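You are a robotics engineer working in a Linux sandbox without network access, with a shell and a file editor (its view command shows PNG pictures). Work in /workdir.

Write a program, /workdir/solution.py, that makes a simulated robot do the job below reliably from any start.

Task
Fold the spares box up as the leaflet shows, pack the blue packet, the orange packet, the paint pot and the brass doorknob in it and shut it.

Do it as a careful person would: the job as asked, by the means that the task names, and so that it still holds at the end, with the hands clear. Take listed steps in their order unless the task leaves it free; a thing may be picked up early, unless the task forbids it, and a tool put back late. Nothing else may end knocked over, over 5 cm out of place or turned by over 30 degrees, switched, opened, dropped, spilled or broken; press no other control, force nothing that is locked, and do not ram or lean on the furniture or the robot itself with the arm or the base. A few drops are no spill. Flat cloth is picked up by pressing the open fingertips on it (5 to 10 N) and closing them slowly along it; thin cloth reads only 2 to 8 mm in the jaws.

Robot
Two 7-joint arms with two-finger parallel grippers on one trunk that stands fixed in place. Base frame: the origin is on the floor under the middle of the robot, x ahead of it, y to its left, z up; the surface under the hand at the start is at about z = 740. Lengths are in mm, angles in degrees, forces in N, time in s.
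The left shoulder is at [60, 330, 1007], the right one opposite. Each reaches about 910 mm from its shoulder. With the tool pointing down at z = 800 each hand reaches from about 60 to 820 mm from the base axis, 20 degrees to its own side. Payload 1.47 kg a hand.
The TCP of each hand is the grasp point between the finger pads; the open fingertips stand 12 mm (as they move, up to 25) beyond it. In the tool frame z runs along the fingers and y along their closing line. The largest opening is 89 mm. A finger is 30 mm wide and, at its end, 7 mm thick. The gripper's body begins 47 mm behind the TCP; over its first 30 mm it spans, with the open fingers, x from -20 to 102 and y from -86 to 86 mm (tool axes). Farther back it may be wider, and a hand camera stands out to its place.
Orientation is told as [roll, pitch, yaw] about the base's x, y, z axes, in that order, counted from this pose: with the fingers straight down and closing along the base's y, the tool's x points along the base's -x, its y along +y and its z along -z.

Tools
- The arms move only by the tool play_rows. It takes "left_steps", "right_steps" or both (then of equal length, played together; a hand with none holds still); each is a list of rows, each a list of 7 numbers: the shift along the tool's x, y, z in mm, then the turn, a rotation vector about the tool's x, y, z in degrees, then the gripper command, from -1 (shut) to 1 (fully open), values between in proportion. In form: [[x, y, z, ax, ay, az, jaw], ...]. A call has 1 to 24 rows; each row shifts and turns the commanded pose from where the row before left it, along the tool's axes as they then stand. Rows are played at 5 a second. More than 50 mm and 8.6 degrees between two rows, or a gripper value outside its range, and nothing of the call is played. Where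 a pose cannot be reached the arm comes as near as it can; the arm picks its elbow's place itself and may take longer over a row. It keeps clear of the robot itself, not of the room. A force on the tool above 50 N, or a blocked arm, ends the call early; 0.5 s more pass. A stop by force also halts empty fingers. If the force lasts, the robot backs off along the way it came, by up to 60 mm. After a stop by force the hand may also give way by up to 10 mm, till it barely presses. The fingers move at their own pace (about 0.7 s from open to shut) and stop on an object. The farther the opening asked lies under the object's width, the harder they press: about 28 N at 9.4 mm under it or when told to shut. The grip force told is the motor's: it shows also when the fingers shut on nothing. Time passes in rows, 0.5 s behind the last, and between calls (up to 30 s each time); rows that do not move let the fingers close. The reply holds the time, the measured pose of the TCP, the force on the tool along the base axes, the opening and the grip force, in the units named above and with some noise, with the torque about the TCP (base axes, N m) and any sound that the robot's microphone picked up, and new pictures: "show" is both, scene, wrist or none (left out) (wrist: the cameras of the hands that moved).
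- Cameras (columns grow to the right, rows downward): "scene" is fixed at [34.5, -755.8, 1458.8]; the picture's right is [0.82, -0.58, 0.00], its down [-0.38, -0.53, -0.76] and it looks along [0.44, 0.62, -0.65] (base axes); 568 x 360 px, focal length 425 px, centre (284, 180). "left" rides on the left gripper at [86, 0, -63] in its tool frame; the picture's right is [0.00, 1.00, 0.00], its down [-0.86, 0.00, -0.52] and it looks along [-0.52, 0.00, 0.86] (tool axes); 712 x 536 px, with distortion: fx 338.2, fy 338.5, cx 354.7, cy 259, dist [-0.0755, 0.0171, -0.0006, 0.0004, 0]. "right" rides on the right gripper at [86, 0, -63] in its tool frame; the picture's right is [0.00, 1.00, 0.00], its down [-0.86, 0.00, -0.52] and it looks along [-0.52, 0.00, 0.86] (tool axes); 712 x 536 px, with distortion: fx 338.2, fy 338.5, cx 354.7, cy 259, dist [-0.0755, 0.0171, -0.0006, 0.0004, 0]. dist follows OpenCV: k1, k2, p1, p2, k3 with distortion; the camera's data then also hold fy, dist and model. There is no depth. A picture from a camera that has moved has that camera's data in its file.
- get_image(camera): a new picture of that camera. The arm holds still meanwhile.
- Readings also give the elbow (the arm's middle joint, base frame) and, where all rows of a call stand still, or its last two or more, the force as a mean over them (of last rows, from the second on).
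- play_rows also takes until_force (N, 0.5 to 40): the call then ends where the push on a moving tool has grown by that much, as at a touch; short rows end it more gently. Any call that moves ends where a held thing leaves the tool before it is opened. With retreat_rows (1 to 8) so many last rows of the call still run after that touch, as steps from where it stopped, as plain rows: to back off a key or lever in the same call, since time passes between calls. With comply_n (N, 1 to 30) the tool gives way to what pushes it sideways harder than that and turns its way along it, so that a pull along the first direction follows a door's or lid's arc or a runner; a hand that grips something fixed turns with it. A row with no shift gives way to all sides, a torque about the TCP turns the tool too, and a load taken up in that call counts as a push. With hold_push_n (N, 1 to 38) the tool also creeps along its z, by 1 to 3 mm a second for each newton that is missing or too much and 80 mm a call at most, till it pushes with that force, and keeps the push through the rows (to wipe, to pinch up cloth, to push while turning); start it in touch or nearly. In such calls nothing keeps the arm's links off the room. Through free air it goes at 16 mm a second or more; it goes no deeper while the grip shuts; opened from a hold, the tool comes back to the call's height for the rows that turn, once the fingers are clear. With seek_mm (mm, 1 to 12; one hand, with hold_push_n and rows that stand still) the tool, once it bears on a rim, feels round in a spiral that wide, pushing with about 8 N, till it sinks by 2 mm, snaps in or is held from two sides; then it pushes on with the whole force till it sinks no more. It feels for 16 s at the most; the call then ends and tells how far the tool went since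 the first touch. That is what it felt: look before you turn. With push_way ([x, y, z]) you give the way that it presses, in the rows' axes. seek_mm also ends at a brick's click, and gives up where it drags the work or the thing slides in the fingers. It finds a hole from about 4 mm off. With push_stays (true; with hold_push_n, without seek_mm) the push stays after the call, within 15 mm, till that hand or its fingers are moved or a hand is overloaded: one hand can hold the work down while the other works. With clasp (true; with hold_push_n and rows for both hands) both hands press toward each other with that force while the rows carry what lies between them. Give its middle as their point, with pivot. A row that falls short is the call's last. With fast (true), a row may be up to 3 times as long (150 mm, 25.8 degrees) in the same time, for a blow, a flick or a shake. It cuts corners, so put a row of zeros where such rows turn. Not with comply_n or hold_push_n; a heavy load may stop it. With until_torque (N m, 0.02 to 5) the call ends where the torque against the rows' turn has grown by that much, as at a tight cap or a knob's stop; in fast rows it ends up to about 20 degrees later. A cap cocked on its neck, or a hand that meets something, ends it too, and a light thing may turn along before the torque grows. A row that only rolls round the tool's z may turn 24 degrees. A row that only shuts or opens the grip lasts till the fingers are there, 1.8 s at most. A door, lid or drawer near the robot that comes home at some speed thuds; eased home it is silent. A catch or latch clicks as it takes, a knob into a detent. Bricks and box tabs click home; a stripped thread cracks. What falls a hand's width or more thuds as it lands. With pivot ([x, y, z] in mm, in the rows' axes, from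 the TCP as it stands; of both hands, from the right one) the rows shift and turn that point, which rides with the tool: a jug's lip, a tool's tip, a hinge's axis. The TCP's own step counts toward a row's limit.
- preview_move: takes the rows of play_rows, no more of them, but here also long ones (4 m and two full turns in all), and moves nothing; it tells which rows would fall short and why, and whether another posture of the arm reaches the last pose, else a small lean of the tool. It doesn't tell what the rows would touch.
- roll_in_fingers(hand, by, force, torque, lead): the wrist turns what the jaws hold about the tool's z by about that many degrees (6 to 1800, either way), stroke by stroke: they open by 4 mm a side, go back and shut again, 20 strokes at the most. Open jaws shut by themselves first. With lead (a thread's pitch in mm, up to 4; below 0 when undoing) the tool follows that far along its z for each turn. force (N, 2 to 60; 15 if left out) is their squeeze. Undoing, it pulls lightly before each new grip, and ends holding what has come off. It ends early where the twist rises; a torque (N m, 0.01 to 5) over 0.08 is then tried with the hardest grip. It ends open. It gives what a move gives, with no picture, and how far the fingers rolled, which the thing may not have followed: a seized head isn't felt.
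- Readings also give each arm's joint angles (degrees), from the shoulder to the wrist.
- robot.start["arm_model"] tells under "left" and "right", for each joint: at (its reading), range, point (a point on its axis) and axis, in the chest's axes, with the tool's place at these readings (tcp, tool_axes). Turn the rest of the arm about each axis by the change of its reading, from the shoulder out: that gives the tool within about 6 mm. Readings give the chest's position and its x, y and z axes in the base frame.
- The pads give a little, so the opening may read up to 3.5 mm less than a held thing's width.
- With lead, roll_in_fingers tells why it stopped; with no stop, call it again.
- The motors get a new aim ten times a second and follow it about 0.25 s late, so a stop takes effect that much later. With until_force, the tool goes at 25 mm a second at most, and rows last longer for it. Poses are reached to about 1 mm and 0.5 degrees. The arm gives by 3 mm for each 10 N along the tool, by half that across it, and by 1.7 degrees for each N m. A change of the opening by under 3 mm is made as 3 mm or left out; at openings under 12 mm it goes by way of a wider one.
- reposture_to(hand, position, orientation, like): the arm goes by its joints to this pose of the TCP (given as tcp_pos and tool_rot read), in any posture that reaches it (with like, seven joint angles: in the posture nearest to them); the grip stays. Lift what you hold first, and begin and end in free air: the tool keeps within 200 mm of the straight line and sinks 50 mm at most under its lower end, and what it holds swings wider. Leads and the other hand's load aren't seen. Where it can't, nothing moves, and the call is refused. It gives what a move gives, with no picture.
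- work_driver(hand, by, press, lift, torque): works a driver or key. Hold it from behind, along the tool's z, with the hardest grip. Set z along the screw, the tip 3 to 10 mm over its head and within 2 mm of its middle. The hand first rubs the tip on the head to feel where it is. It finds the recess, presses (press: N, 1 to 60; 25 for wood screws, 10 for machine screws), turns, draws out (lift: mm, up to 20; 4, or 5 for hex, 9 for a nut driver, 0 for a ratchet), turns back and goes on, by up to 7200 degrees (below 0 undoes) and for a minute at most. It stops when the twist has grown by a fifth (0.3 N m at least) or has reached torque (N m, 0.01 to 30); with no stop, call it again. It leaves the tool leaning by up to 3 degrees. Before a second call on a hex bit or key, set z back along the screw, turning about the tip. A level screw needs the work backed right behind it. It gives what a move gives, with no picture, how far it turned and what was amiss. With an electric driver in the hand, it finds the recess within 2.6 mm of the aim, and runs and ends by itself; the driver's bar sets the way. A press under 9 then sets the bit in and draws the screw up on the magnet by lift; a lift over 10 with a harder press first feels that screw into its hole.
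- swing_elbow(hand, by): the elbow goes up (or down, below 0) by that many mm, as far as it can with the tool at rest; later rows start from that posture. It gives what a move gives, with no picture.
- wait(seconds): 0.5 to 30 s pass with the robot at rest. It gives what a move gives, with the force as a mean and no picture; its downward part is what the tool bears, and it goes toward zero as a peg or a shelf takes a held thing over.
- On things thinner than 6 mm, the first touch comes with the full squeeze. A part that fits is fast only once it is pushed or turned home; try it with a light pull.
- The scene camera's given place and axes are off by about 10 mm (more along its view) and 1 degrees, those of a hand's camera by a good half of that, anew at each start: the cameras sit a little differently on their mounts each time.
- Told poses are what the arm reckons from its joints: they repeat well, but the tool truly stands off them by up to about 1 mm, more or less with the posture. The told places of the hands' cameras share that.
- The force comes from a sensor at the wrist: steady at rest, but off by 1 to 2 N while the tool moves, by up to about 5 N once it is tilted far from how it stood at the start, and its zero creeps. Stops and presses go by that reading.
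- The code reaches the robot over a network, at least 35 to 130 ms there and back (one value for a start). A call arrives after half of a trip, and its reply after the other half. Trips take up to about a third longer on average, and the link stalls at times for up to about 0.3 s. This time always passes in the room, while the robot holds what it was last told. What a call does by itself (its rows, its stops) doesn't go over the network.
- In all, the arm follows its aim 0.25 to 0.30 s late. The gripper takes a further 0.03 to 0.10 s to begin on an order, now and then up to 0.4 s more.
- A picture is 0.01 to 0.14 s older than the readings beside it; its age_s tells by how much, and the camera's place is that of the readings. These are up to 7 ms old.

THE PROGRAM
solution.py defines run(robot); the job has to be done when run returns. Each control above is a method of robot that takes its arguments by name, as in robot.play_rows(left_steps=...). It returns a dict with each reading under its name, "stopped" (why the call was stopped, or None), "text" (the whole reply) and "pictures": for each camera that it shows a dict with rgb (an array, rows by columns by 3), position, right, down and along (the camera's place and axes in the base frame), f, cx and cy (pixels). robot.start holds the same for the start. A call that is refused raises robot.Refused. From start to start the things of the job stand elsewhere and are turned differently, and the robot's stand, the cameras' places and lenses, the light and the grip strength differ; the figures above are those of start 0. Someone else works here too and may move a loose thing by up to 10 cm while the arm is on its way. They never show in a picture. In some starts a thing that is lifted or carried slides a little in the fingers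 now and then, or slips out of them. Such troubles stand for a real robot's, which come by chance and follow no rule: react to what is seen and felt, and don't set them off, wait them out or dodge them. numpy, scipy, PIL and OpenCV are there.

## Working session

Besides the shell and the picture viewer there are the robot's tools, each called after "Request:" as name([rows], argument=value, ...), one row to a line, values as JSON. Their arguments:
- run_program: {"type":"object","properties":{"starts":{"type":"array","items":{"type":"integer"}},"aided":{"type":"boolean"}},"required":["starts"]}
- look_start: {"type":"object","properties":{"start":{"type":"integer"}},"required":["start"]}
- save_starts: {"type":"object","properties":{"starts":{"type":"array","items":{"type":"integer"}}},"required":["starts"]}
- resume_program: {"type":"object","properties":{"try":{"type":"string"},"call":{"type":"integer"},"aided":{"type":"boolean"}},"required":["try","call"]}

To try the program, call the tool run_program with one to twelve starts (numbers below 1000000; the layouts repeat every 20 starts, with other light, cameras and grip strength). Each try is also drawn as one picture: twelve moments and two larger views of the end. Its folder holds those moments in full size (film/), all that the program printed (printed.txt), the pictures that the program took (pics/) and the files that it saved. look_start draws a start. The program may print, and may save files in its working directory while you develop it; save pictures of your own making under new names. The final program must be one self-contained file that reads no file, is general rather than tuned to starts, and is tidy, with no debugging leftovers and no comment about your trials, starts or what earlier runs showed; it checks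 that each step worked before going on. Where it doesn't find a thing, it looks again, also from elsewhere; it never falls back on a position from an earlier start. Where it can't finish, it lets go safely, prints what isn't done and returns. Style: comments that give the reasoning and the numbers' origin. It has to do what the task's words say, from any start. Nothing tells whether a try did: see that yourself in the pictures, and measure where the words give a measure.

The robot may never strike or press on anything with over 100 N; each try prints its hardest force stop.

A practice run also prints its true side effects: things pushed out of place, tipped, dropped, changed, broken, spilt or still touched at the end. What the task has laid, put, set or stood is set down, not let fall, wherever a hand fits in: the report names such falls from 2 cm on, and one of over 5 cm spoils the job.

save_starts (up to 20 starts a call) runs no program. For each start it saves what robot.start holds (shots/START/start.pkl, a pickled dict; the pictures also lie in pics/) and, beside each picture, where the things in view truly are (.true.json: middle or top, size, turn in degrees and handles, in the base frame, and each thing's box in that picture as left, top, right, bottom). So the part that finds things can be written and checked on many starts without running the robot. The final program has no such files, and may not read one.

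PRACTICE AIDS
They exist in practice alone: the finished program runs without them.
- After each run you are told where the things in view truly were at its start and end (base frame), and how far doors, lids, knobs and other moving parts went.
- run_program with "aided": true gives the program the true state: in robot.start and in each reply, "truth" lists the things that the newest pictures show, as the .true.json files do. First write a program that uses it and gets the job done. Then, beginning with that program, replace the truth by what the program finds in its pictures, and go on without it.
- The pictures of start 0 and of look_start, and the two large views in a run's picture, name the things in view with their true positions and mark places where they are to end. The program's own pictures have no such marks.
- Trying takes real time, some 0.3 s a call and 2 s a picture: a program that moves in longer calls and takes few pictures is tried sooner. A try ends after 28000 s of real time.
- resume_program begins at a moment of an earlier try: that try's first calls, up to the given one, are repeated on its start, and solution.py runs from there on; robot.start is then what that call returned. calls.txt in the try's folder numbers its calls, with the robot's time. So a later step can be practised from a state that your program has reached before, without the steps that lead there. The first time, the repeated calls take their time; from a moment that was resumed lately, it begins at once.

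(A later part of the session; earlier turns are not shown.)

View /workdir/m0.png

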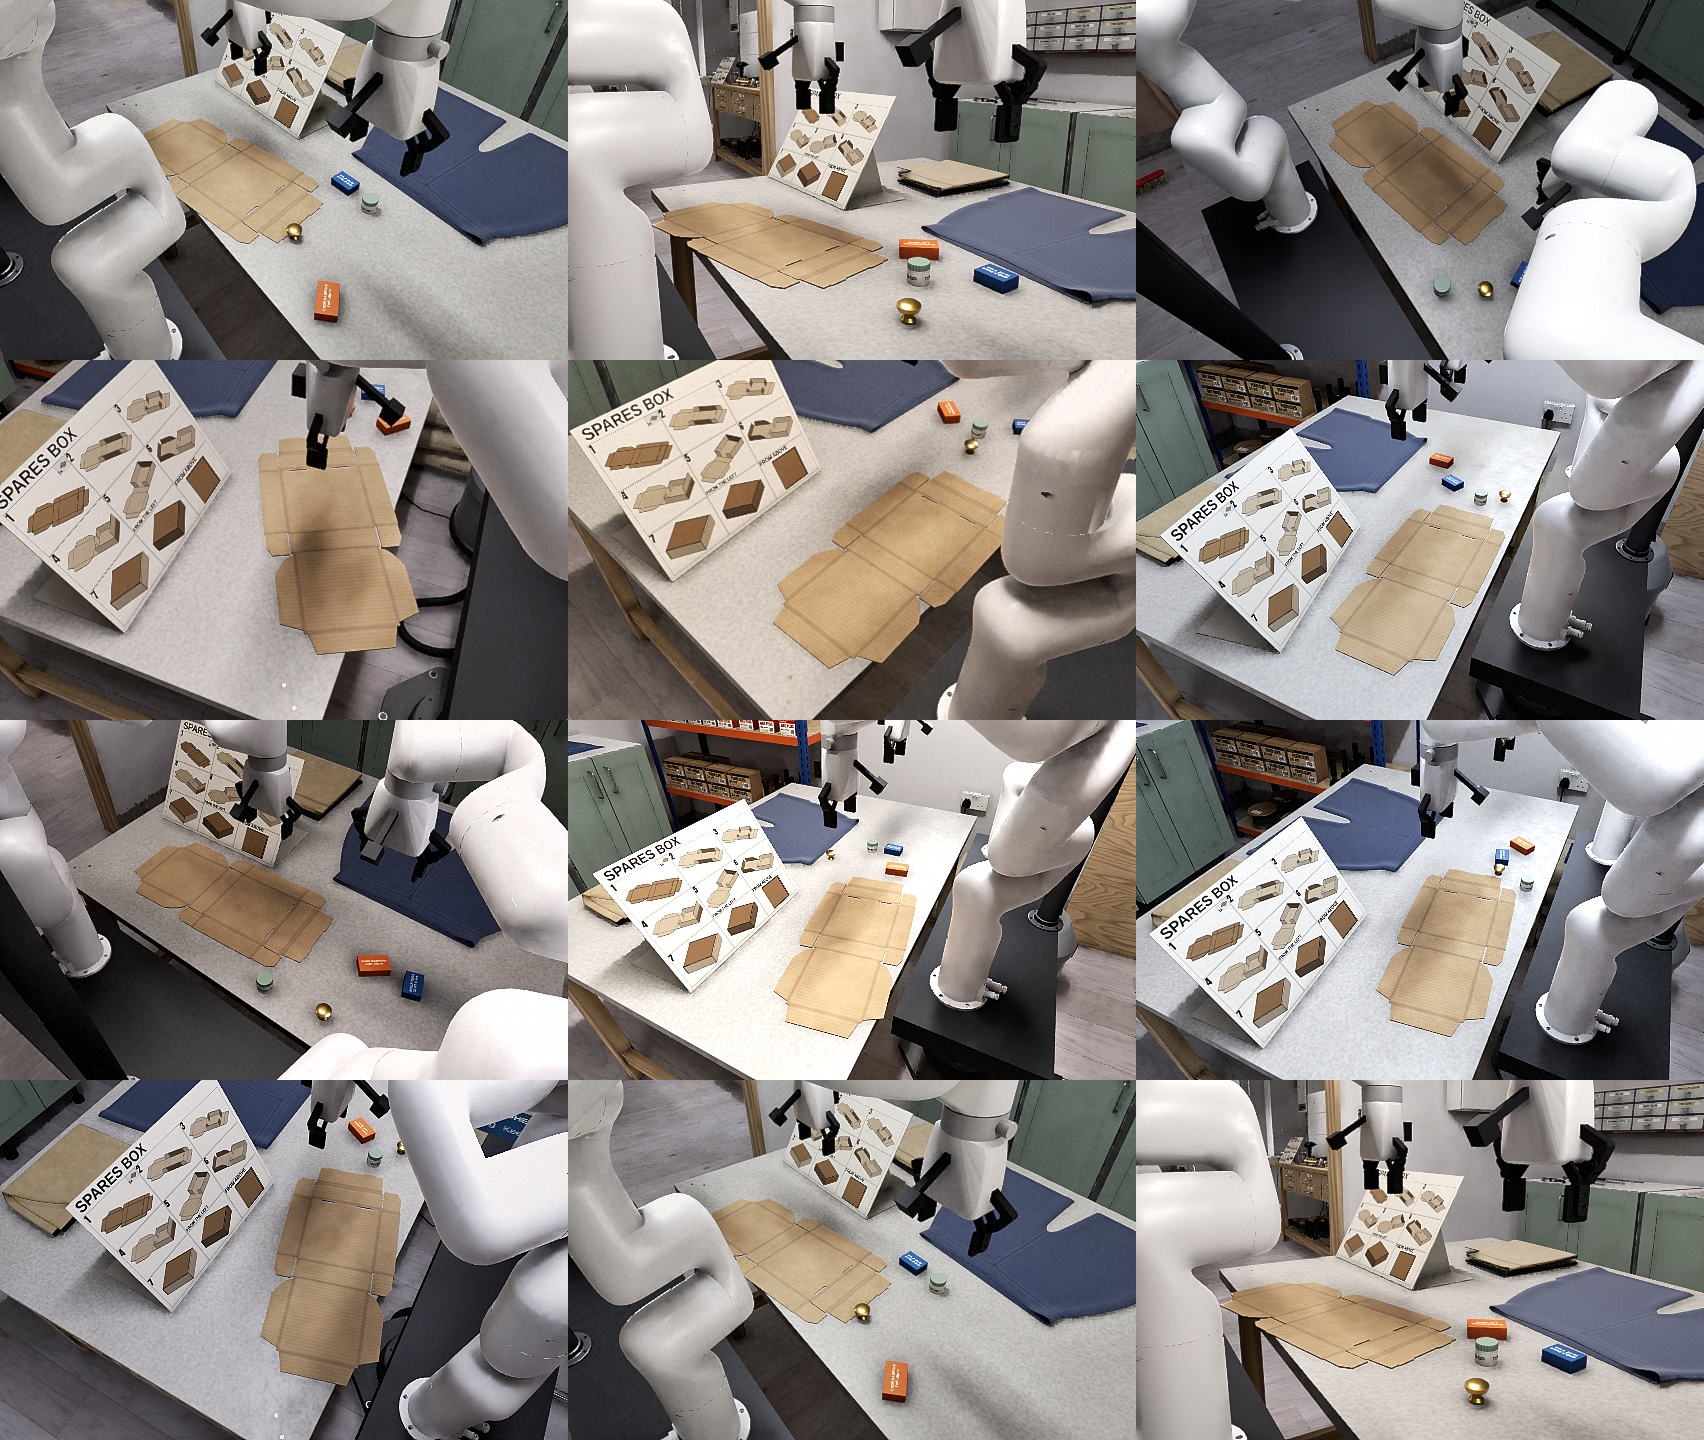

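View /workdir/m1.png

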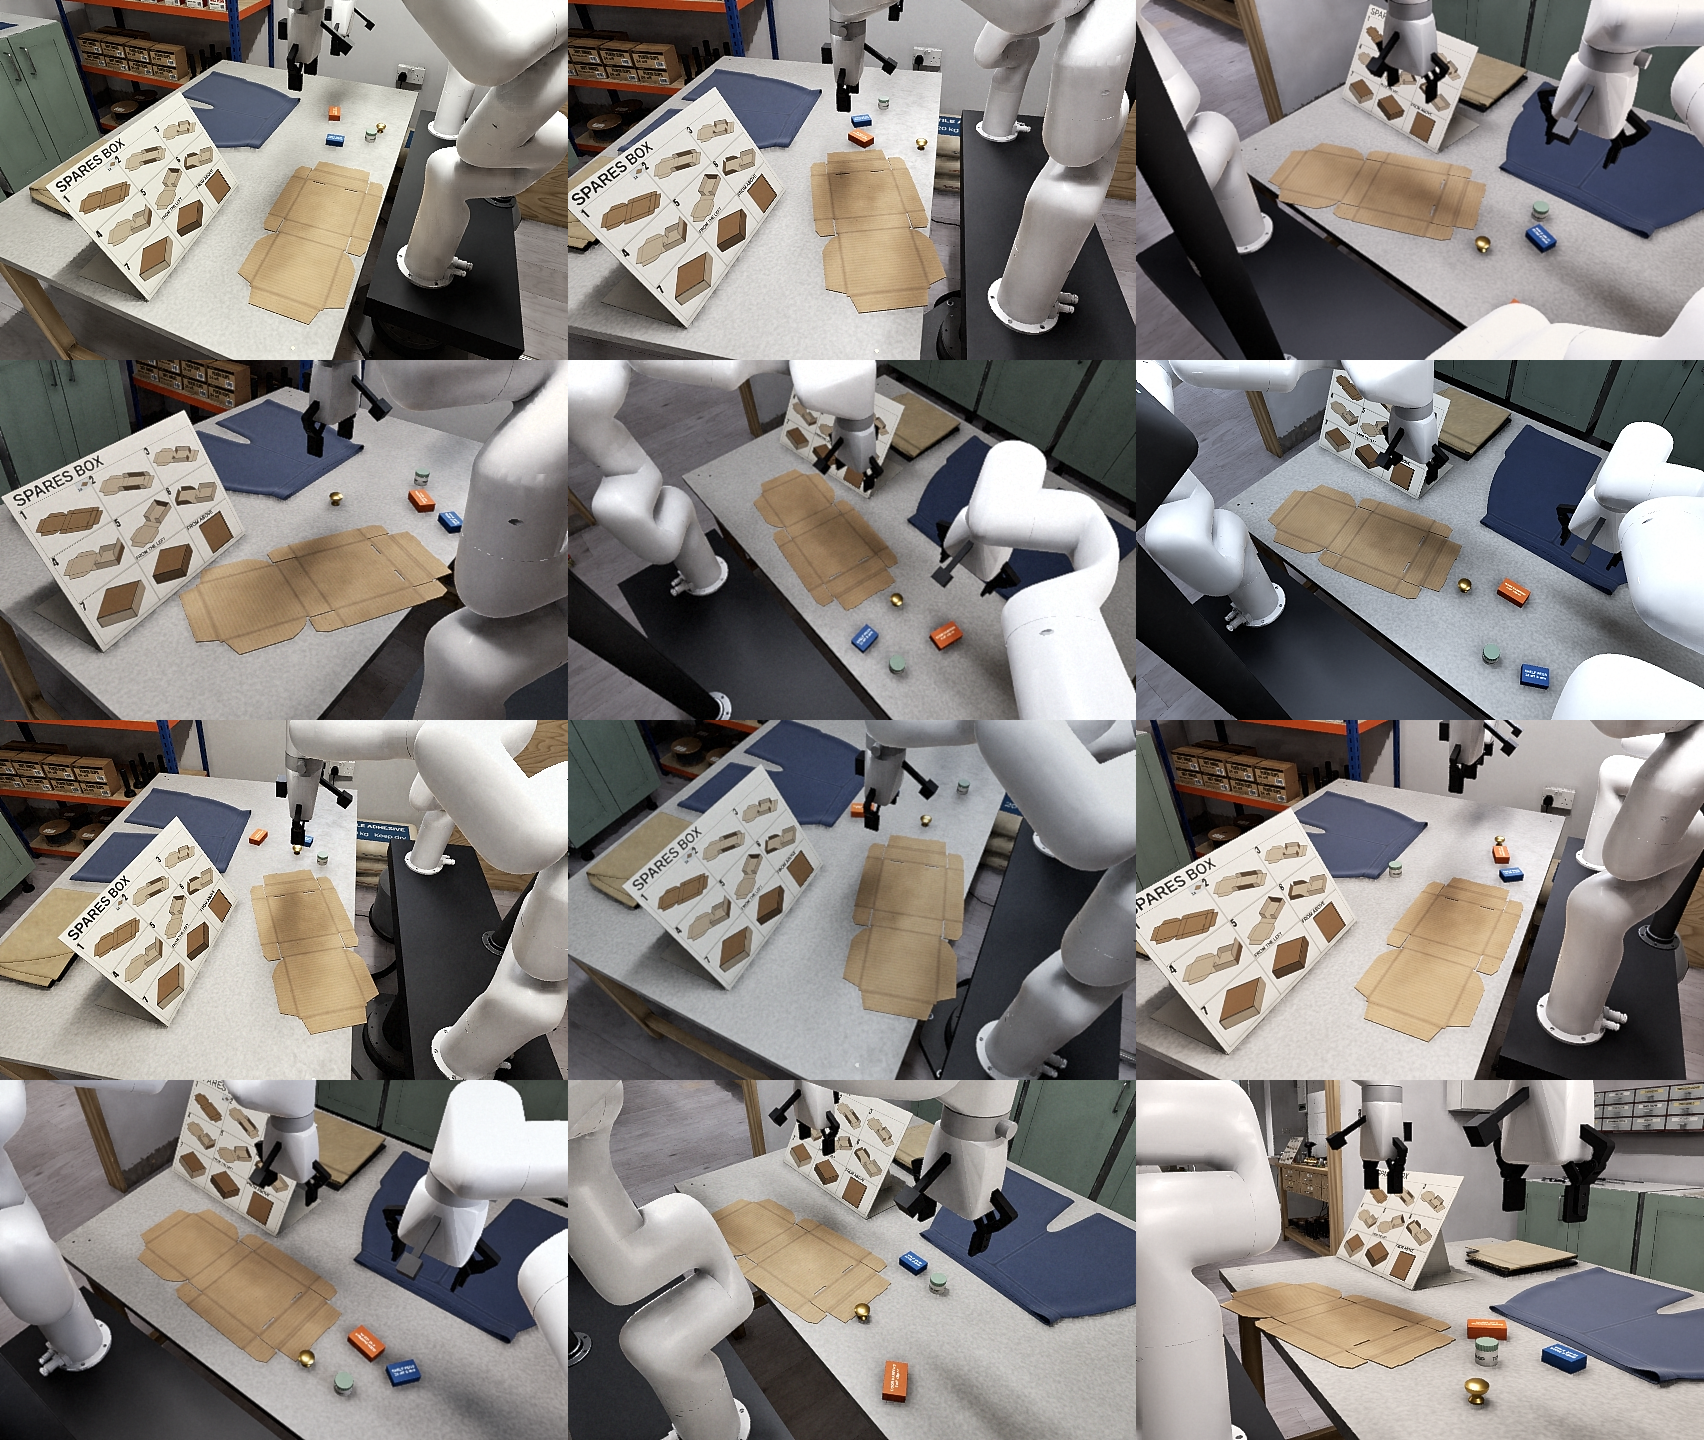

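```bash
cd /workdir; python3 -c "
import json,glob,numpy as np
acc={}
for s in range(20):
    th={}
    for c in ['scene','left','right']:
        for t in json.load(open(f'shots/{s}/pics/000_{c}.true.json'))['things']:
            th[t['name']]=t
    b=th['spares box']; c=np.array(b['centre']);
    ax=np.array(th['spares box back wall']['axis']) if 'spares box back wall' in th else None
    a=np.arctan2(ax[1],ax[0])
    R=np.array([[np.cos(a),-np.sin(a),0],[np.sin(a),np.cos(a),0],[0,0,1]])
    for n,t in th.items():
        if 'moves' not in t: continue
        d=acc.setdefault(n,{})
        for k in ['centre','pivot']: d.setdefault(k,[]).append(R.T@(np.array(t[k])-c))
        d.setdefault('axis',[]).append(R.T@np.array(t['axis']))
        if 'handles' in t: d.setdefault('h',[]).append(R.T@(np.array(t['handles'][0])-c))
        d['so']=[t['shut_open']]
for n,d in acc.items():
    print(n,len(d['centre']),{k:np.round(np.mean(v,0),1).tolist() for k,v in d.items()})
"
python3 -c "
import pickle,cv2,numpy as np
d=pickle.load(open(f'/workdir/shots/4/start.pkl','rb'))
cv2.imwrite('/workdir/a.png',cv2.resize(d['pictures']['scene']['rgb'],None,fx=3,fy=3,interpolation=cv2.INTER_CUBIC)[:,:,::-1])
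"; pip list 2>/dev/null; python3 -c "import mujoco" ; which gcc g++
```

```text
spares box right back ear 20 {'centre': [110.5, 115.0, 0.0], 'pivot': [111.3, 88.0, 0.0], 'axis': [1.0, -0.0, 0.0], 'h': [106.2, 135.5, 0.0], 'so': [90.0, 0.0]}
spares box right side 20 {'centre': [110.7, -0.1, 0.0], 'pivot': [86.5, -0.1, 0.0], 'axis': [0.0, -1.0, 0.0], 'so': [90.0, 0.0]}
spares box back wall 20 {'centre': [-0.0, 115.7, 0.0], 'pivot': [-0.0, 91.6, 0.0], 'axis': [1.0, -0.0, 0.0], 'so': [90.0, 0.0]}
spares box right lid wing 5 {'centre': [100.6, 229.2, 0.0], 'pivot': [82.2, 226.2, 0.0], 'axis': [0.0, -1.0, 0.0], 'h': [113.9, 240.2, 0.0], 'so': [90.0, 0.0]}
spares box lid 3 {'centre': [-0.1, 226.1, 0.0], 'pivot': [-0.3, 139.7, 0.0], 'axis': [1.0, 0.0, 0.0], 'so': [90.0, 0.0]}
spares box right front ear 19 {'centre': [110.5, -117.5, 0.0], 'pivot': [111.2, -88.4, 0.0], 'axis': [-1.0, -0.0, 0.0], 'h': [106.2, -140.4, 0.0], 'so': [90.0, 0.0]}
spares box front wall 20 {'centre': [-0.1, -116.0, 0.0], 'pivot': [0.1, -91.7, 0.0], 'axis': [-1.0, 0.0, 0.0], 'so': [90.0, 0.0]}
spares box left back ear 18 {'centre': [-110.6, 115.1, 0.0], 'pivot': [-111.3, 88.0, 0.0], 'axis': [1.0, 0.0, 0.0], 'h': [-100.9, 135.6, 0.0], 'so': [90.0, 0.0]}
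spares box left side 20 {'centre': [-110.6, -0.1, 0.0], 'pivot': [-86.5, -0.1, 0.0], 'axis': [-0.0, 1.0, 0.0], 'so': [90.0, 0.0]}
spares box wall top 18 {'centre': [-0.0, -143.3, 0.0], 'pivot': [-0.1, -139.7, 0.0], 'axis': [-1.0, -0.0, 0.0], 'so': [90.0, 0.0]}
spares box inner wall 17 {'centre': [0.1, -170.4, 0.0], 'pivot': [-0.0, -146.5, 0.0], 'axis': [-1.0, 0.0, 0.0], 'h': [-0.0, -185.8, 0.0], 'so': [90.0, 0.0]}
spares box left front ear 16 {'centre': [-110.5, -117.6, 0.0], 'pivot': [-111.2, -88.3, 0.0], 'axis': [-1.0, 0.0, 0.0], 'h': [-100.9, -140.3, 0.0], 'so': [90.0, 0.0]}
spares box left lid wing 1 {'centre': [-101.8, 228.5, 0.0], 'pivot': [-83.1, 225.8, 0.0], 'axis': [0.0, 1.0, 0.0], 'h': [-115.2, 239.8, 0.0], 'so': [90.0, 0.0]}which: no gcc in (/usr/local/sbin:/usr/local/bin:/usr/sbin:/usr/bin:/sbin:/bin)
which: no g++ in (/usr/local/sbin:/usr/local/bin:/usr/sbin:/usr/bin:/sbin:/bin)
```

View /workdir/a.png

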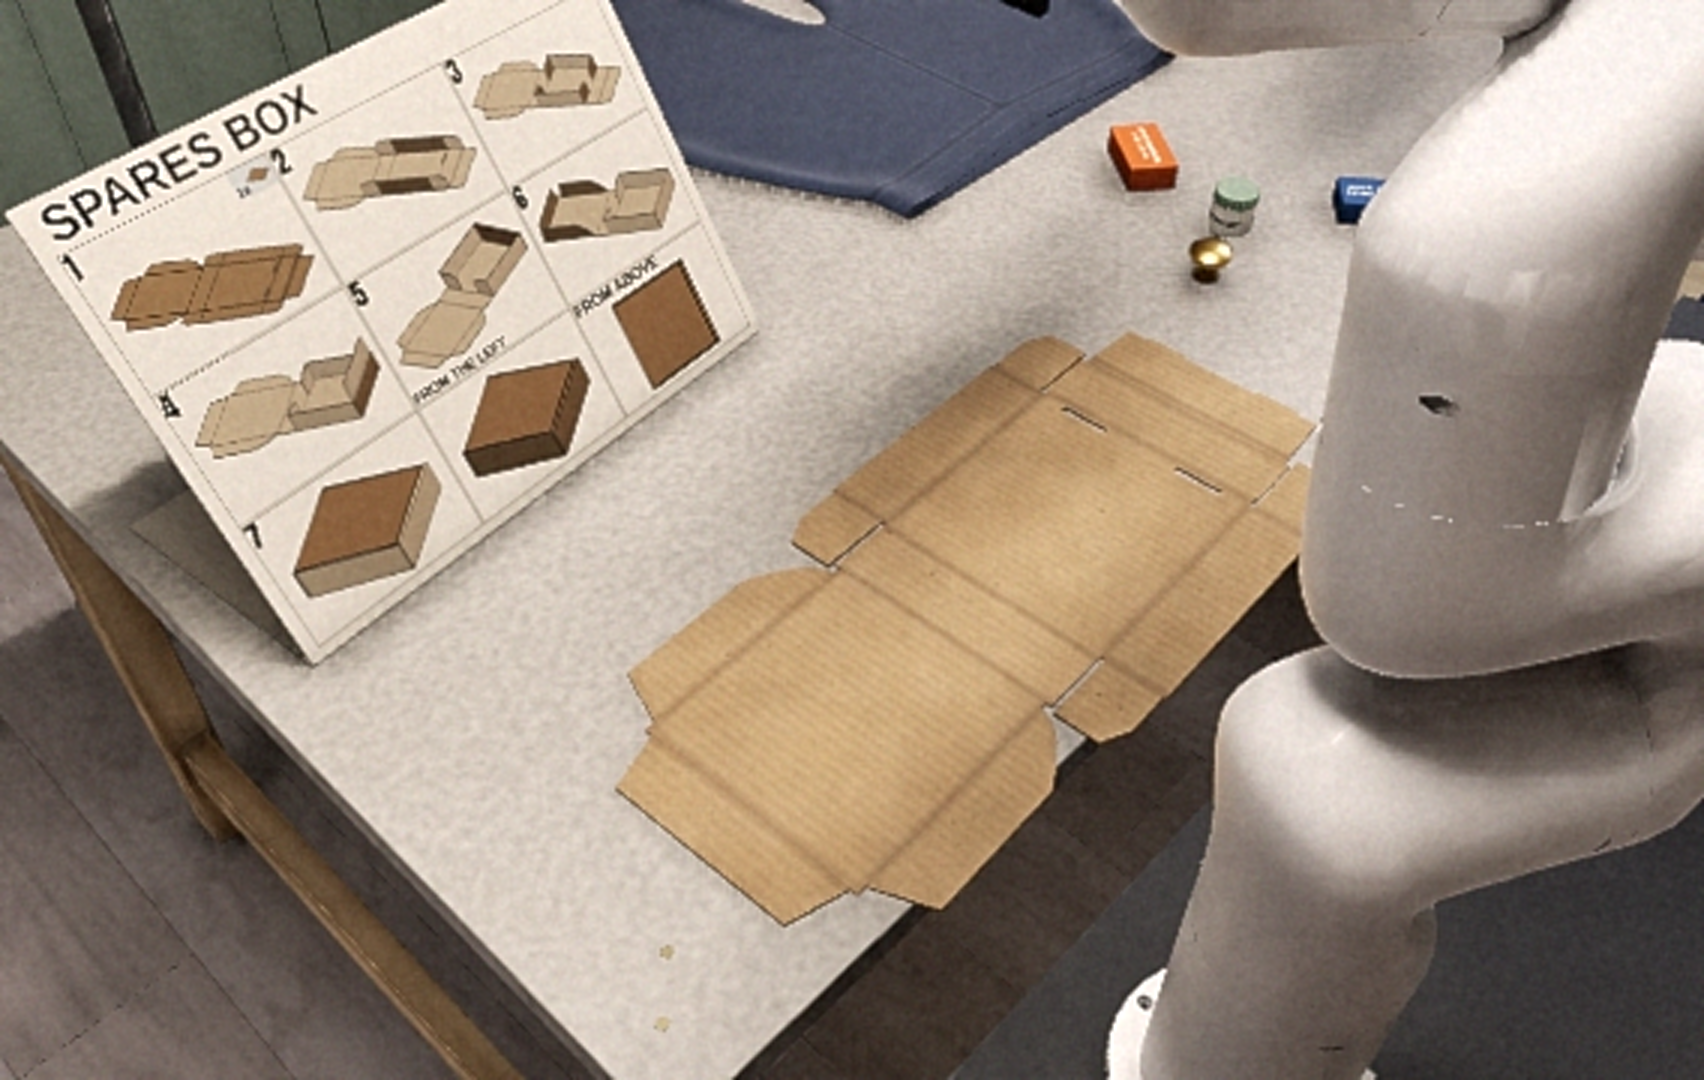

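Request:
run_program(starts=[0], aided=true)

```text
start 0: the program ran to its end; ended at 18 s after 8 calls; force stops 0; side effects: none; picture: runs/002_start0/film.png
truly, at the start (base frame, mm): spares box middle [424.0, -71.0, 741.0], turned 11.0 degrees; blue packet middle [622.0, -232.0, 751.0], turned 94.0 degrees; spares box inside top [424.0, -70.0, 743.0], turned 11.0 degrees; orange packet middle [368.0, -450.0, 752.0], turned 44.0 degrees; paint pot middle [613.0, -321.0, 758.0], turned -11.0 degrees; brass doorknob middle [423.0, -282.0, 755.0], turned -98.0 degrees; spares box right back ear middle [510.0, 63.0, 741.0], turned to 0.0 degrees (shut 90.0, open 0.0); spares box right side middle [532.0, -49.0, 741.0], turned to 0.0 degrees (shut 90.0, open 0.0); spares box back wall middle [401.0, 42.0, 741.0], turned to -0.0 degrees (shut 90.0, open 0.0); spares box right lid wing middle [478.0, 174.0, 741.0], turned to 0.0 degrees (shut 90.0, open 0.0); spares box leaflet middle [735.0, 200.0, 873.0], turned -88.0 degrees; spares box lid middle [379.0, 151.0, 741.0], turned to 0.0 degrees (shut 90.0, open 0.0); spares box right front ear middle [555.0, -165.0, 741.0], turned to -0.0 degrees (shut 90.0, open 0.0); spares box front wall middle [447.0, -185.0, 741.0], turned to -0.0 degrees (shut 90.0, open 0.0); spares box left back ear middle [293.0, 20.0, 741.0], turned to 0.0 degrees (shut 90.0, open 0.0); spares box left side middle [315.0, -93.0, 741.0], turned to 0.0 degrees (shut 90.0, open 0.0)
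truly, at the end (base frame, mm): spares box middle [424.0, -71.0, 741.0], turned 11.0 degrees; blue packet middle [622.0, -232.0, 751.0], turned 94.0 degrees; spares box inside top [424.0, -70.0, 743.0], turned 11.0 degrees; orange packet middle [368.0, -450.0, 752.0], turned 44.0 degrees; paint pot middle [613.0, -321.0, 758.0], turned -11.0 degrees; brass doorknob middle [423.0, -282.0, 755.0], turned -98.0 degrees; spares box right lid wing middle [478.0, 174.0, 741.0], turned to 0.0 degrees (shut 90.0, open 0.0); spares box lid middle [379.0, 151.0, 741.0], turned to 0.0 degrees (shut 90.0, open 0.0); spares box right back ear middle [510.0, 63.0, 741.0], turned to 0.0 degrees (shut 90.0, open 0.0); spares box back wall middle [401.0, 42.0, 741.0], turned to -0.0 degrees (shut 90.0, open 0.0); spares box lid flap middle [359.0, 255.0, 741.0], turned to 0.0 degrees (shut 90.0, open 0.0); spares box left lid wing middle [280.0, 134.0, 741.0], turned to 0.0 degrees (shut 90.0, open 0.0); spares box left back ear middle [293.0, 20.0, 741.0], turned to 0.0 degrees (shut 90.0, open 0.0); spares box right side middle [532.0, -49.0, 741.0], turned to 0.0 degrees (shut 90.0, open 0.0); spares box leaflet middle [735.0, 200.0, 873.0], turned -88.0 degrees; spares box left side middle [315.0, -93.0, 741.0], turned to 0.0 degrees (shut 90.0, open 0.0)
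truly, parts that move: spares box right back ear turns from 90 (shut) to 0 (open) degrees: 0 at the start, 0 to 0 on the way, 0 at the end; spares box right side turns from 90 (shut) to 0 (open) degrees: 0 at the start, 0 to 0 on the way, 0 at the end; spares box back wall turns from 90 (shut) to 0 (open) degrees: -0 at the start, -0 to -0 on the way, -0 at the end; spares box right lid wing turns from 90 (shut) to 0 (open) degrees: 0 at the start, 0 to 0 on the way, 0 at the end; spares box lid turns from 90 (shut) to 0 (open) degrees: 0 at the start, 0 to 0 on the way, 0 at the end; spares box right front ear turns from 90 (shut) to 0 (open) degrees: -0 at the start, -0 to -0 on the way, -0 at the end; spares box front wall turns from 90 (shut) to 0 (open) degrees: -0 at the start, -0 to -0 on the way, -0 at the end; spares box left back ear turns from 90 (shut) to 0 (open) degrees: 0 at the start, 0 to 0 on the way, 0 at the end
0]}, {"name": "spares box inside", "top": [424.0, -70.0, 743.0], "size": [146.0, 146.0], "yaw": 11.0}, {"name": "orange packet", "centre": [368.0, -450.0, 752.0], "size": [70.0, 42.0, 24.0], "yaw": 44.0, "tilt": 0, "foot_top_z": [740.0, 764.0]}, {"name": "paint pot", "centre": [613.0, -321.0, 758.0], "size": [37.0, 37.0, 36.0], "yaw": -11.0, "tilt": 0, "foot_top_z": [740.0, 776.0]}, {"name": "brass doorknob", "centre": [423.0, -282.0, 755.0], "size": [34.0, 34.0, 30.0], "yaw": -98.0, "tilt": 0, "foot_top_z": [740.0, 770.0]}, {"name": "spares box right lid wing", "centre": [478.0, 174.0, 741.0], "handles": [[488.0, 187.0, 741.0]], "moves": "turns", "axis": [0.2, -0.98, 0.0], "pivot": [460.0, 167.0, 741.0], "now": 0.0, "shut_open": [90.0, 0.0]}, {"name": "spares box lid", "centre": [379.0, 151.0, 741.0], "moves": "turns", "axis": [0.98, 0.2, 0.0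], "pivot": [396.0, 66.0, 741.0], "now": 0.0, "shut_open": [90.0, 0.0]}, {"name": "spares box right back ear", "centre": [510.0, 63.0, 741.0], "handles": [[501.0, 83.0, 741.0]], "moves": "turns", "axis": [0.98, 0.2, 0.0], "pivot": [516.0, 37.0, 741.0], "now": 0.0, "shut_open": [90.0, 0.0]}, {"name": "spares box back wall", "centre": [401.0, 42.0, 741.0], "moves": "turns", "axis": [0.98, 0.2, 0.0], "pivot": [406.0, 19.0, 741.0], "now": -0.0, "shut_open": [90.0, 0.0]}, {"name": "spares box lid flap", "centre": [359.0, 255.0, 741.0], "handles": [[356.0, 267.0, 741.0]], "moves": "turns", "axis": [0.98, 0.2, 0.0], "pivot": [362.0, 235.0, 741.0], "now": 0.0, "shut_open": [90.0, 0.0]}, {"name": "spares box left lid wing", "centre": [280.0, 134.0, 741.0], "handles": [[265.0, 142.0, 741.0]], "moves": "turns", "axis": [-0.2, 0.98, 0.0], "pivot": [299.0, 135.0, 741.0], "now": 0.0, "shut_open": [90.0, 0.0]}, {"name": "spares box left back ear", "centre": [293.0, 20.0, 741.0], "handles": [[298.0, 42.0, 741.0]], "moves": "turns", "axis": [0.98, 0.2, 0.0], "pivot": [298.0, -7.0, 741.0], "now": 0.0, "shut_open": [90.0, 0.0]}, {"name": "spares box right side", "centre": [532.0, -49.0, 741.0], "moves": "turns", "axis": [0.2, -0.98, 0.0], "pivot": [509.0, -54.0, 741.0], "now": 0.0, "shut_open": [90.0, 0.0]}, {"name": "spares box leaflet", "centre": [735.0, 200.0, 873.0], "size": [420.0, 193.0, 265.0], "yaw": -88.0, "tilt": 0, "foot_top_z": [740.0, 1005.0]}, {"name": "spares box left side", "centre": [315.0, -93.0, 741.0], "moves": "turns", "axis": [-0.2, 0.98, 0.0], "pivot": [339.0, -88.0, 741.0], "now": 0.0, "shut_open": [90.0, 0.0]}]
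```

```bash
cd /workdir; ls -R runs/002_start0; cut -c1-400 runs/002_start0/printed.txt | head -70; cat runs/002_start0/calls.txt | cut -c1-300
```

```text
runs/002_start0:
calls.txt
film
film.png
pics
printed.txt
r.pkl
solution.py

runs/002_start0/film:
00_0s.png
01_2s.png
02_2s.png
03_8s.png
04_8s.png
05_13s.png
06_13s.png
07_15s.png
08_15s.png
09_18s.png
10_18s.png
11_18s.png

runs/002_start0/pics:
000_left.json
000_left.png
000_right.json
000_right.png
000_scene.json
000_scene.png
001_left.json
001_left.png
001_scene.json
001_scene.png
002_left.json
002_left.png
003_left.json
003_left.png
004_left.json
004_left.png
006_left.json
006_left.png
007_left.json
007_left.png
007_scene.json
007_scene.png
008_left.json
008_left.png
008_scene.json
008_scene.png
009_left.json
009_left.png
009_scene.json
009_scene.png
['stopped', 'text', 't', 'left_tcp_pos', 'left_tool_rot', 'left_wrist_force', 'left_moment', 'left_width', 'left_grip_force', 'left_joint angles', 'left_elbow', 'right_tcp_pos', 'right_tool_rot', 'right_wrist_force', 'right_moment', 'right_width', 'right_grip_force', 'right_joint angles', 'right_elbow', 'chest position', 'chest axes', 'truth', 'pictures', 'arm_model']
['Refused', 'start']
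t: 1.7
left_tcp_pos: [559.6, 201.0, 1000.4]
left_tool_rot: [-0.2, -25.0, 0.0]
left_wrist_force: [0.1, 0.9, 0.9]
left_moment: [-0.11, 0.06, -0.04]
left_width: 89.0
left_grip_force: 0.0
left_joint angles: [-2.2, -8.1, 18.0, 128.8, -7.0, 35.0, -159.1]
left_elbow: [68.9, 314.2, 1304.1]
right_tcp_pos: [437.6, -454.1, 1081.6]
right_tool_rot: [0.0, -0.1, 0.0]
right_wrist_force: [0.0, 0.1, 0.2]
right_moment: [-0.01, 0.0, 0.01]
right_width: 89.0
right_grip_force: 0.0
right_joint angles: [-74.8, -24.4, 45.2, 113.8, 17.2, 84.2, 146.0]
right_elbow: [73.1, -236.0, 1289.0]
left joints allow a turn about the tool's z of: [20.0, -360.0]
chest position: [0.0, -0.1, 1007.1]
chest axes: [[1.0, 0.0001, 0.0], [-0.0001, 1.0, 0.0], [0.0, 0.0, 1.0]]
dict_keys(['stopped', 'text', 't', 'left_tcp_pos', 'left_tool_rot', 'left_wrist_force', 'left_moment', 'left_width', 'left_grip_force', 'left_joint angles', 'left_elbow', 'right_tcp_pos', 'right_tool_rot', 'right_wrist_force', 'right_moment', 'right_width', 'right_grip_force', 'right_joint angles', 'right_elbow', "left joints allow a turn about the tool's z of", 'chest position', 'chest axes', 'tr
t: 10.0
left_tcp_pos: [600.2, 299.9, 1030.1]
left_tool_rot: [-0.1, -30.1, -0.1]
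left_wrist_force: [-0.4, 0.1, 1.1]
left_moment: [0.02, 0.03, 0.0]
left_width: 89.0
left_grip_force: 0.0
left_joint angles: [-7.7, -7.5, 11.0, 126.4, -0.4, 30.9, -176.3]
left_elbow: [74.0, 322.0, 1304.0]
right_tcp_pos: [437.6, -454.1, 1081.7]
right_tool_rot: [0.0, -0.1, 0.0]
right_wrist_force: [0.1, 0.0, 0.1]
right_moment: [-0.01, 0.03, -0.01]
right_width: 89.0
right_grip_force: 0.0
right_joint angles: [-74.7, -24.4, 45.2, 113.8, 17.2, 84.2, 146.0]
right_elbow: [73.1, -236.0, 1289.0]
left joints allow a turn about the tool's z of: [0.0, -360.0]
chest position: [0.0, -0.1, 1007.1]
chest axes: [[1.0, 0.0001, 0.0], [-0.0001, 1.0, 0.0], [0.0, 0.0, 1.0]]
t: 13.1
left_tcp_pos: [480.2, 20.4, 999.8]
left_tool_rot: [-0.1, 30.9, 0.1]
left_wrist_force: [-0.1, 0.1, -0.2]
left_moment: [-0.02, 0.0, 0.01]
left_width: 89.0
left_grip_force: 0.1
left_joint angles: [14.7, 36.4, 23.2, 63.9, 4.7, 107.2, -142.6]
left_elbow: [259.8, 256.1, 1214.0]
right_tcp_pos: [437.6, -454.1, 1081.7]
right_tool_rot: [0.0, -0.1, 0.0]
right_wrist_force: [0.3, 0.0, 0.0]
right_moment: [0.0, 0.06, 0.0]
right_width: 89.0
right_grip_force: 0.0
right_joint angles: [-74.7, -24.4, 45.2, 113.8, 17.2, 84.2, 146.0]
right_elbow: [73.1, -236.0, 1289.0]
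left joints allow a turn about the tool's z of: [40.0, -340.0]
chest position: [0.0, -0.1, 1007.1]
chest axes: [[1.0, 0.0, 0.0], [0.0, 1.0, 0.0], [0.0, 0.0, 1.0]]
t: 15.4
left_tcp_pos: [481.2, -99.4, 901.0]
left_tool_rot: [-0.1, 30.9, 0.1]
left_wrist_force: [0.0, 0.3, -0.4]
left_moment: [-0.04, 0.03, 0.02]
left_width: 89.0
left_grip_force: 0.0
1 1.7 s play_rows
2 3.8 s play_rows
3 6.3 s play_rows
4 8.3 s play_rows
5 10.0 s play_rows
6 13.1 s play_rows
7 15.4 s play_rows
8 18.3 s play_rows
```

View /workdir/runs/002_start0/film.png

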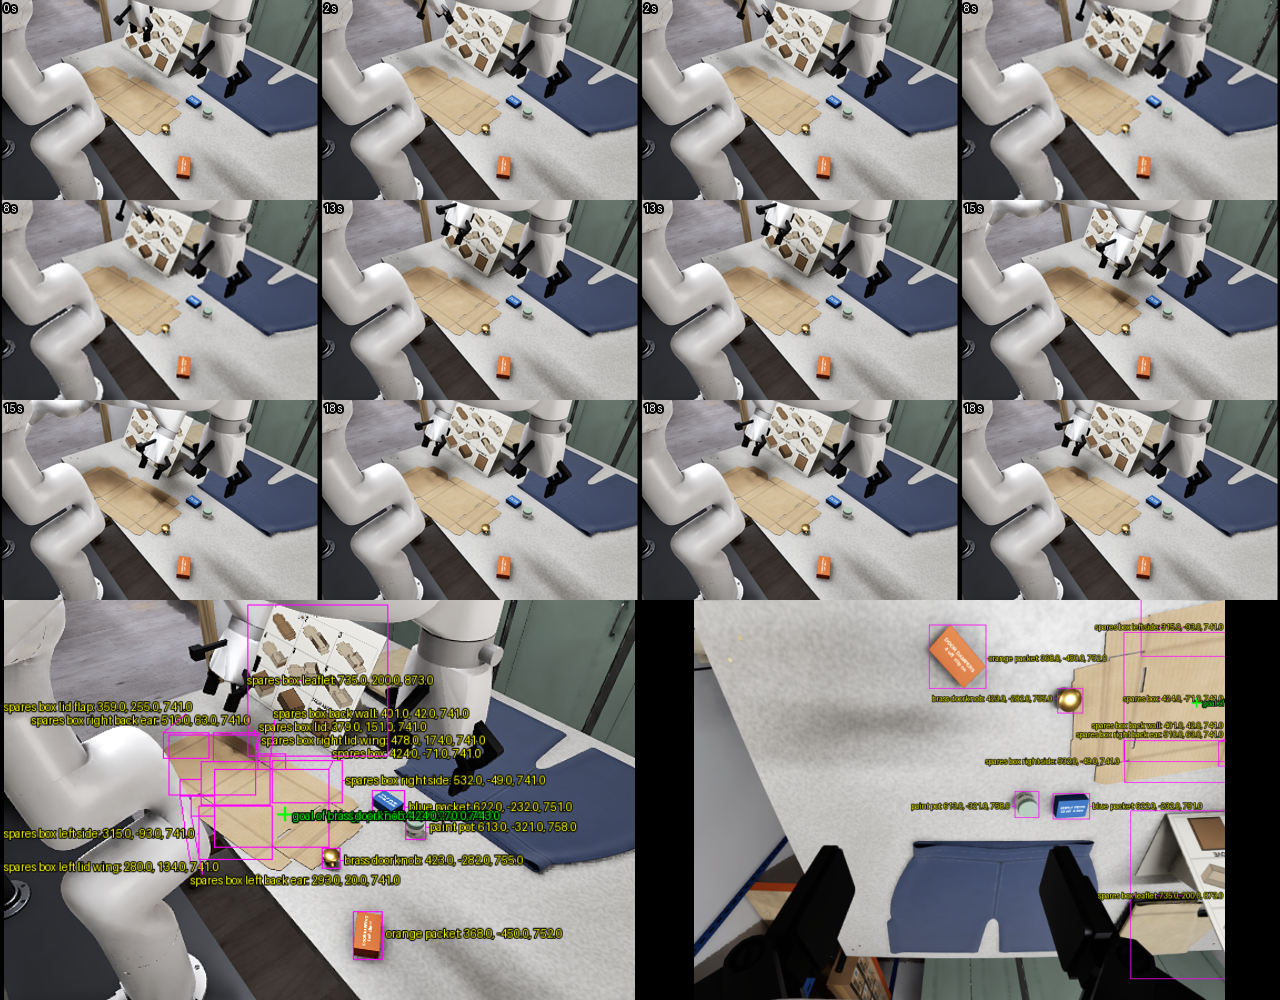

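```bash
cd /workdir; python3 -c "
import cv2,numpy as np
ims=[cv2.imread(f'runs/002_start0/pics/00{i}_left.png')[::-1,::-1] for i in (1,2,3,4)]
cv2.imwrite('a.png',np.vstack([np.hstack(ims[:2]),np.hstack(ims[2:])]))
ims=[cv2.imread(f'runs/002_start0/pics/00{i}_left.png')[::-1,::-1] for i in (6,7,8,9)]
cv2.imwrite('b.png',np.vstack([np.hstack(ims[:2]),np.hstack(ims[2:])]))
"
```

```text
(no output)
```

View /workdir/a.png

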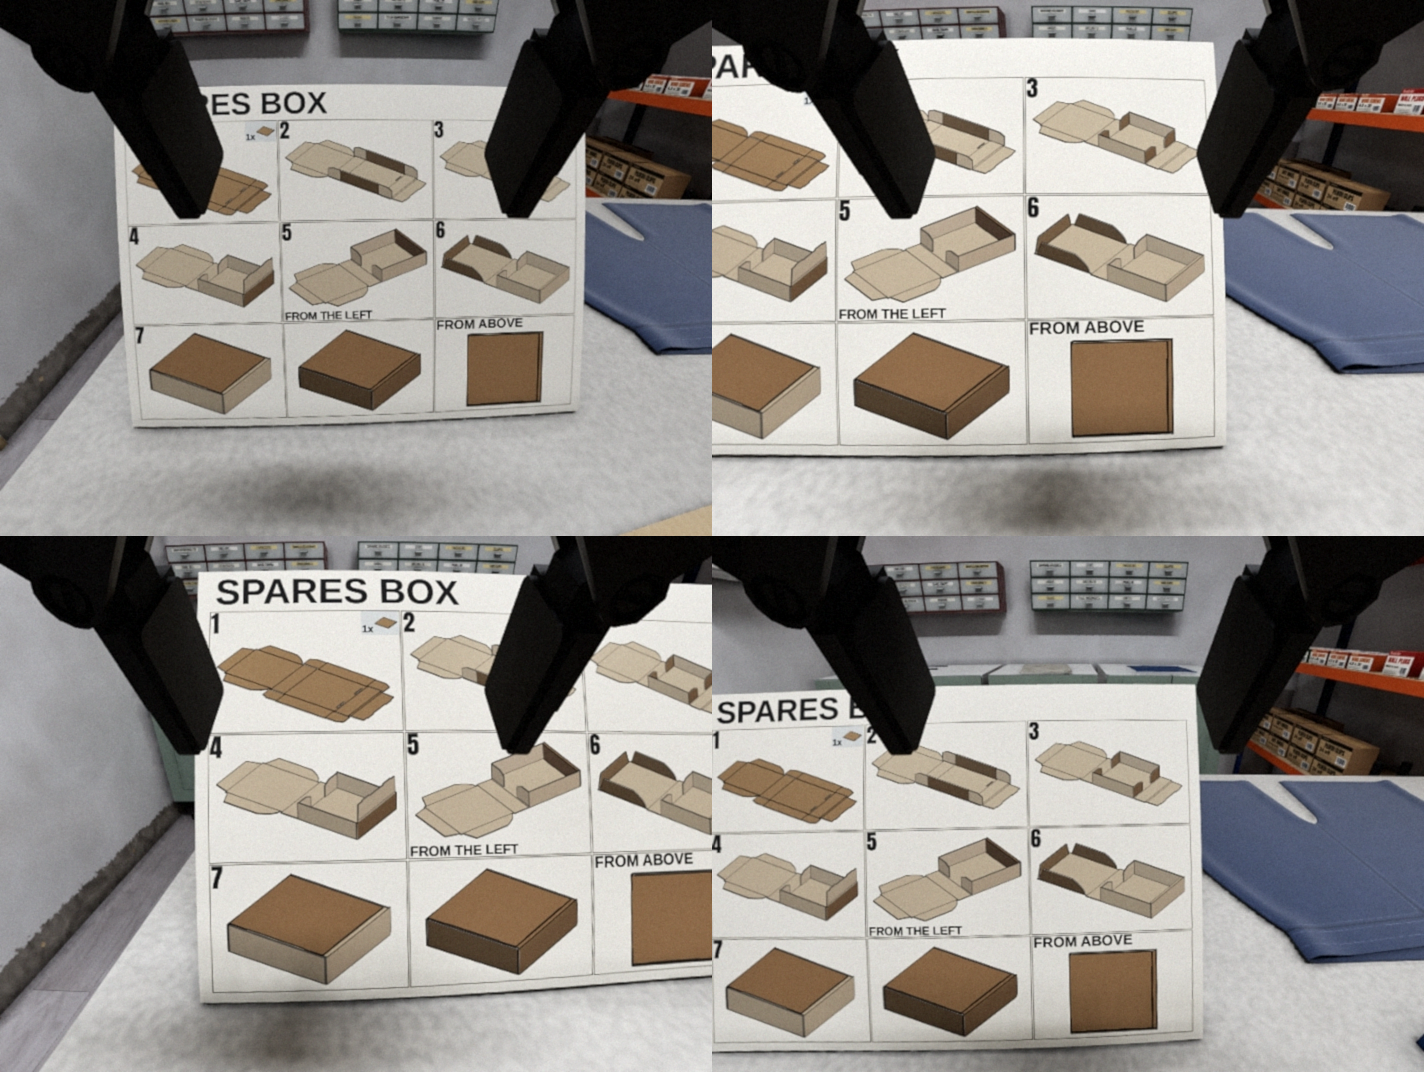

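View /workdir/b.png

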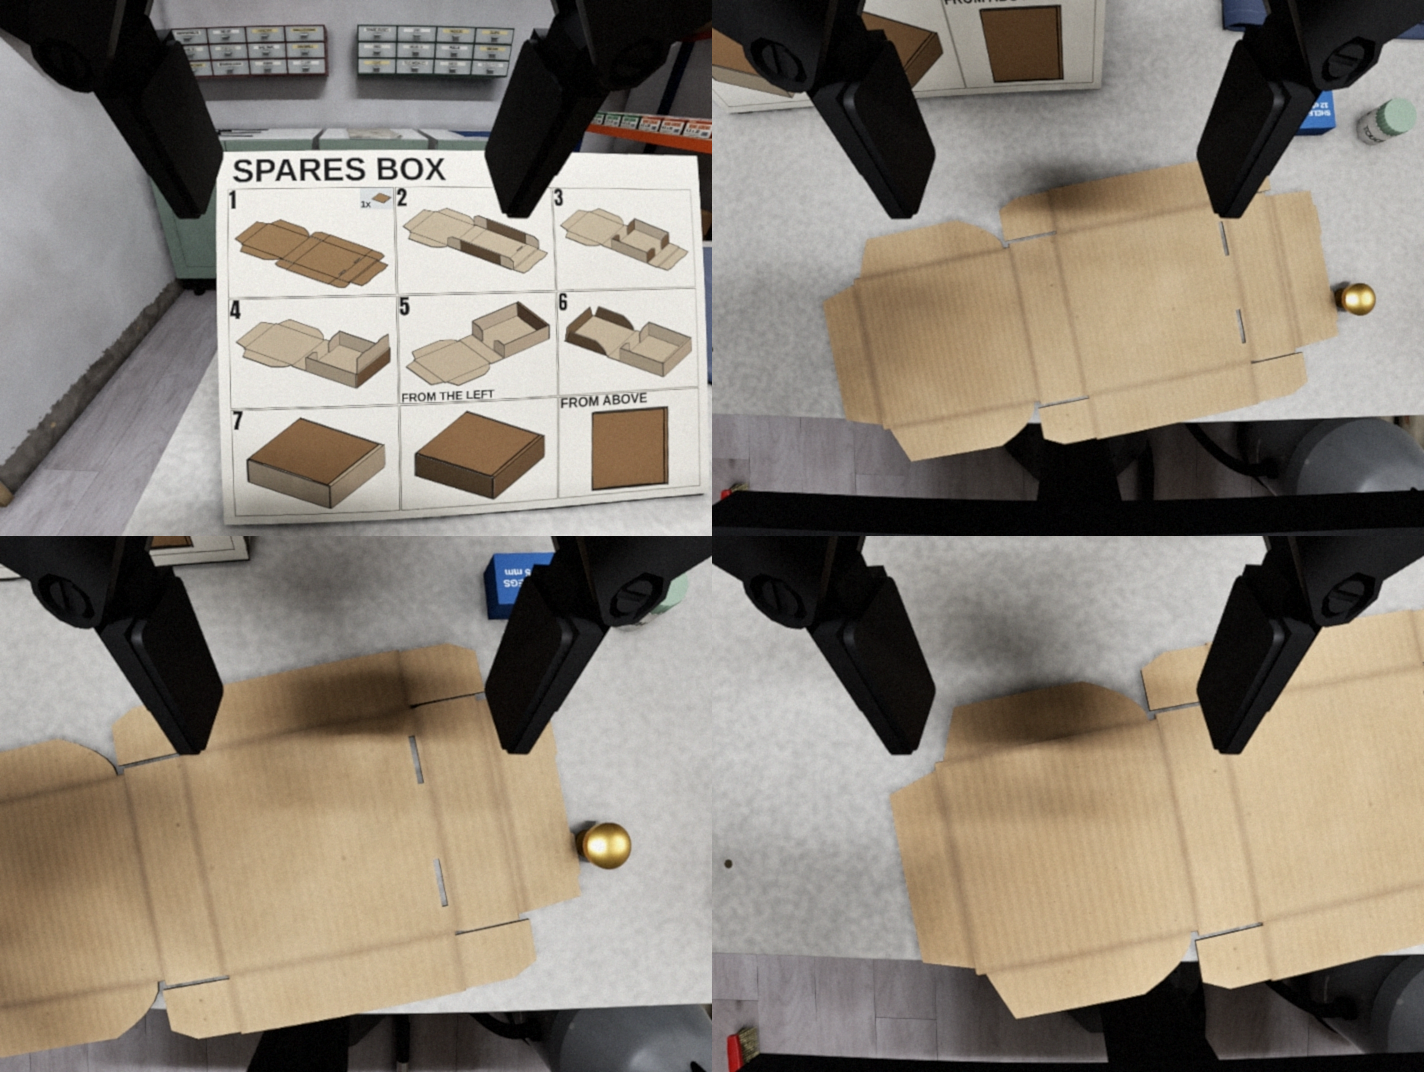

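```bash
cd /workdir; cat dev/lib0.py > solution.py; cat >> solution.py <<'EOF'
def look_at(campos, target, up):
    # tool pose that puts the camera at campos looking at target
    al = np.array(target, float) - campos; al /= np.linalg.norm(al)
    rt = np.cross(al, up); rt /= np.linalg.norm(rt); dn = np.cross(al, rt)
    C = np.column_stack([rt, dn, al])
    Ct = np.column_stack([[0,1,0],[-0.8556,0,-0.5176],[-0.5176,0,0.8556]])
    R = C @ Ct.T
    return np.array(campos) - R @ np.array([86,0,-63.]), R
def run(robot):
    b = Bot(robot)
    import time
    # left hand lies level-ish, right camera looks on it
    r = b.go(left=([430, 60, 900], rpy(0, 0, 0)), right=([430,-300,1000], rpy(0,0,90)))
    print(r['text'])
    r = b.go(right=([430,-150,930], rpy(0,0,90)@rot([0,1,0],-45)), show='both')
    print(r['text'])
    r = b.go(left=([430, 60, 900], rpy(0, 0, -90)))
    robot.get_image(camera='right')
    r = b.go(left=([430, 60, 900], rpy(0, 0, -90), -1), n=5)
    robot.get_image(camera='right')
    r = b.go(left=([430, 60, 900], rpy(0, 0, -180), -1), n=5)
    robot.get_image(camera='right')
    print(r['text'])
    r = b.go(right=([430,-350,1000], rpy(0,0,90)))
    for jaw in (-1, -0.5, 0, 0.5, 1):
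        r = b.go(left=([550, 0, 775], rpy(0, 0, -180), jaw), n=6)
        f0 = r['left_wrist_force']
        r = b.go(left=([550, 0, 745], rpy(0, 0, -180), jaw), step=1.5, until_force=3)
        print(jaw, r['left_width'], r['left_tcp_pos'], f0, r['left_wrist_force'], r['t'])
        r = robot.wait(seconds=1)
        print('   ', r['left_tcp_pos'], r['left_wrist_force'], r['t'])
        b.last = r; b.sync('left')
        for k in range(2):
            p, R = b.cmd['left']
            r = b.go(left=(p - [0,0,1.5], R))
            print('   ', p[2]-1.5, r['left_tcp_pos'], r['left_wrist_force'], r['t'])
        r = b.go(left=([550, 0, 780], rpy(0, 0, -180)))
EOF
```

```text
(no output)
```

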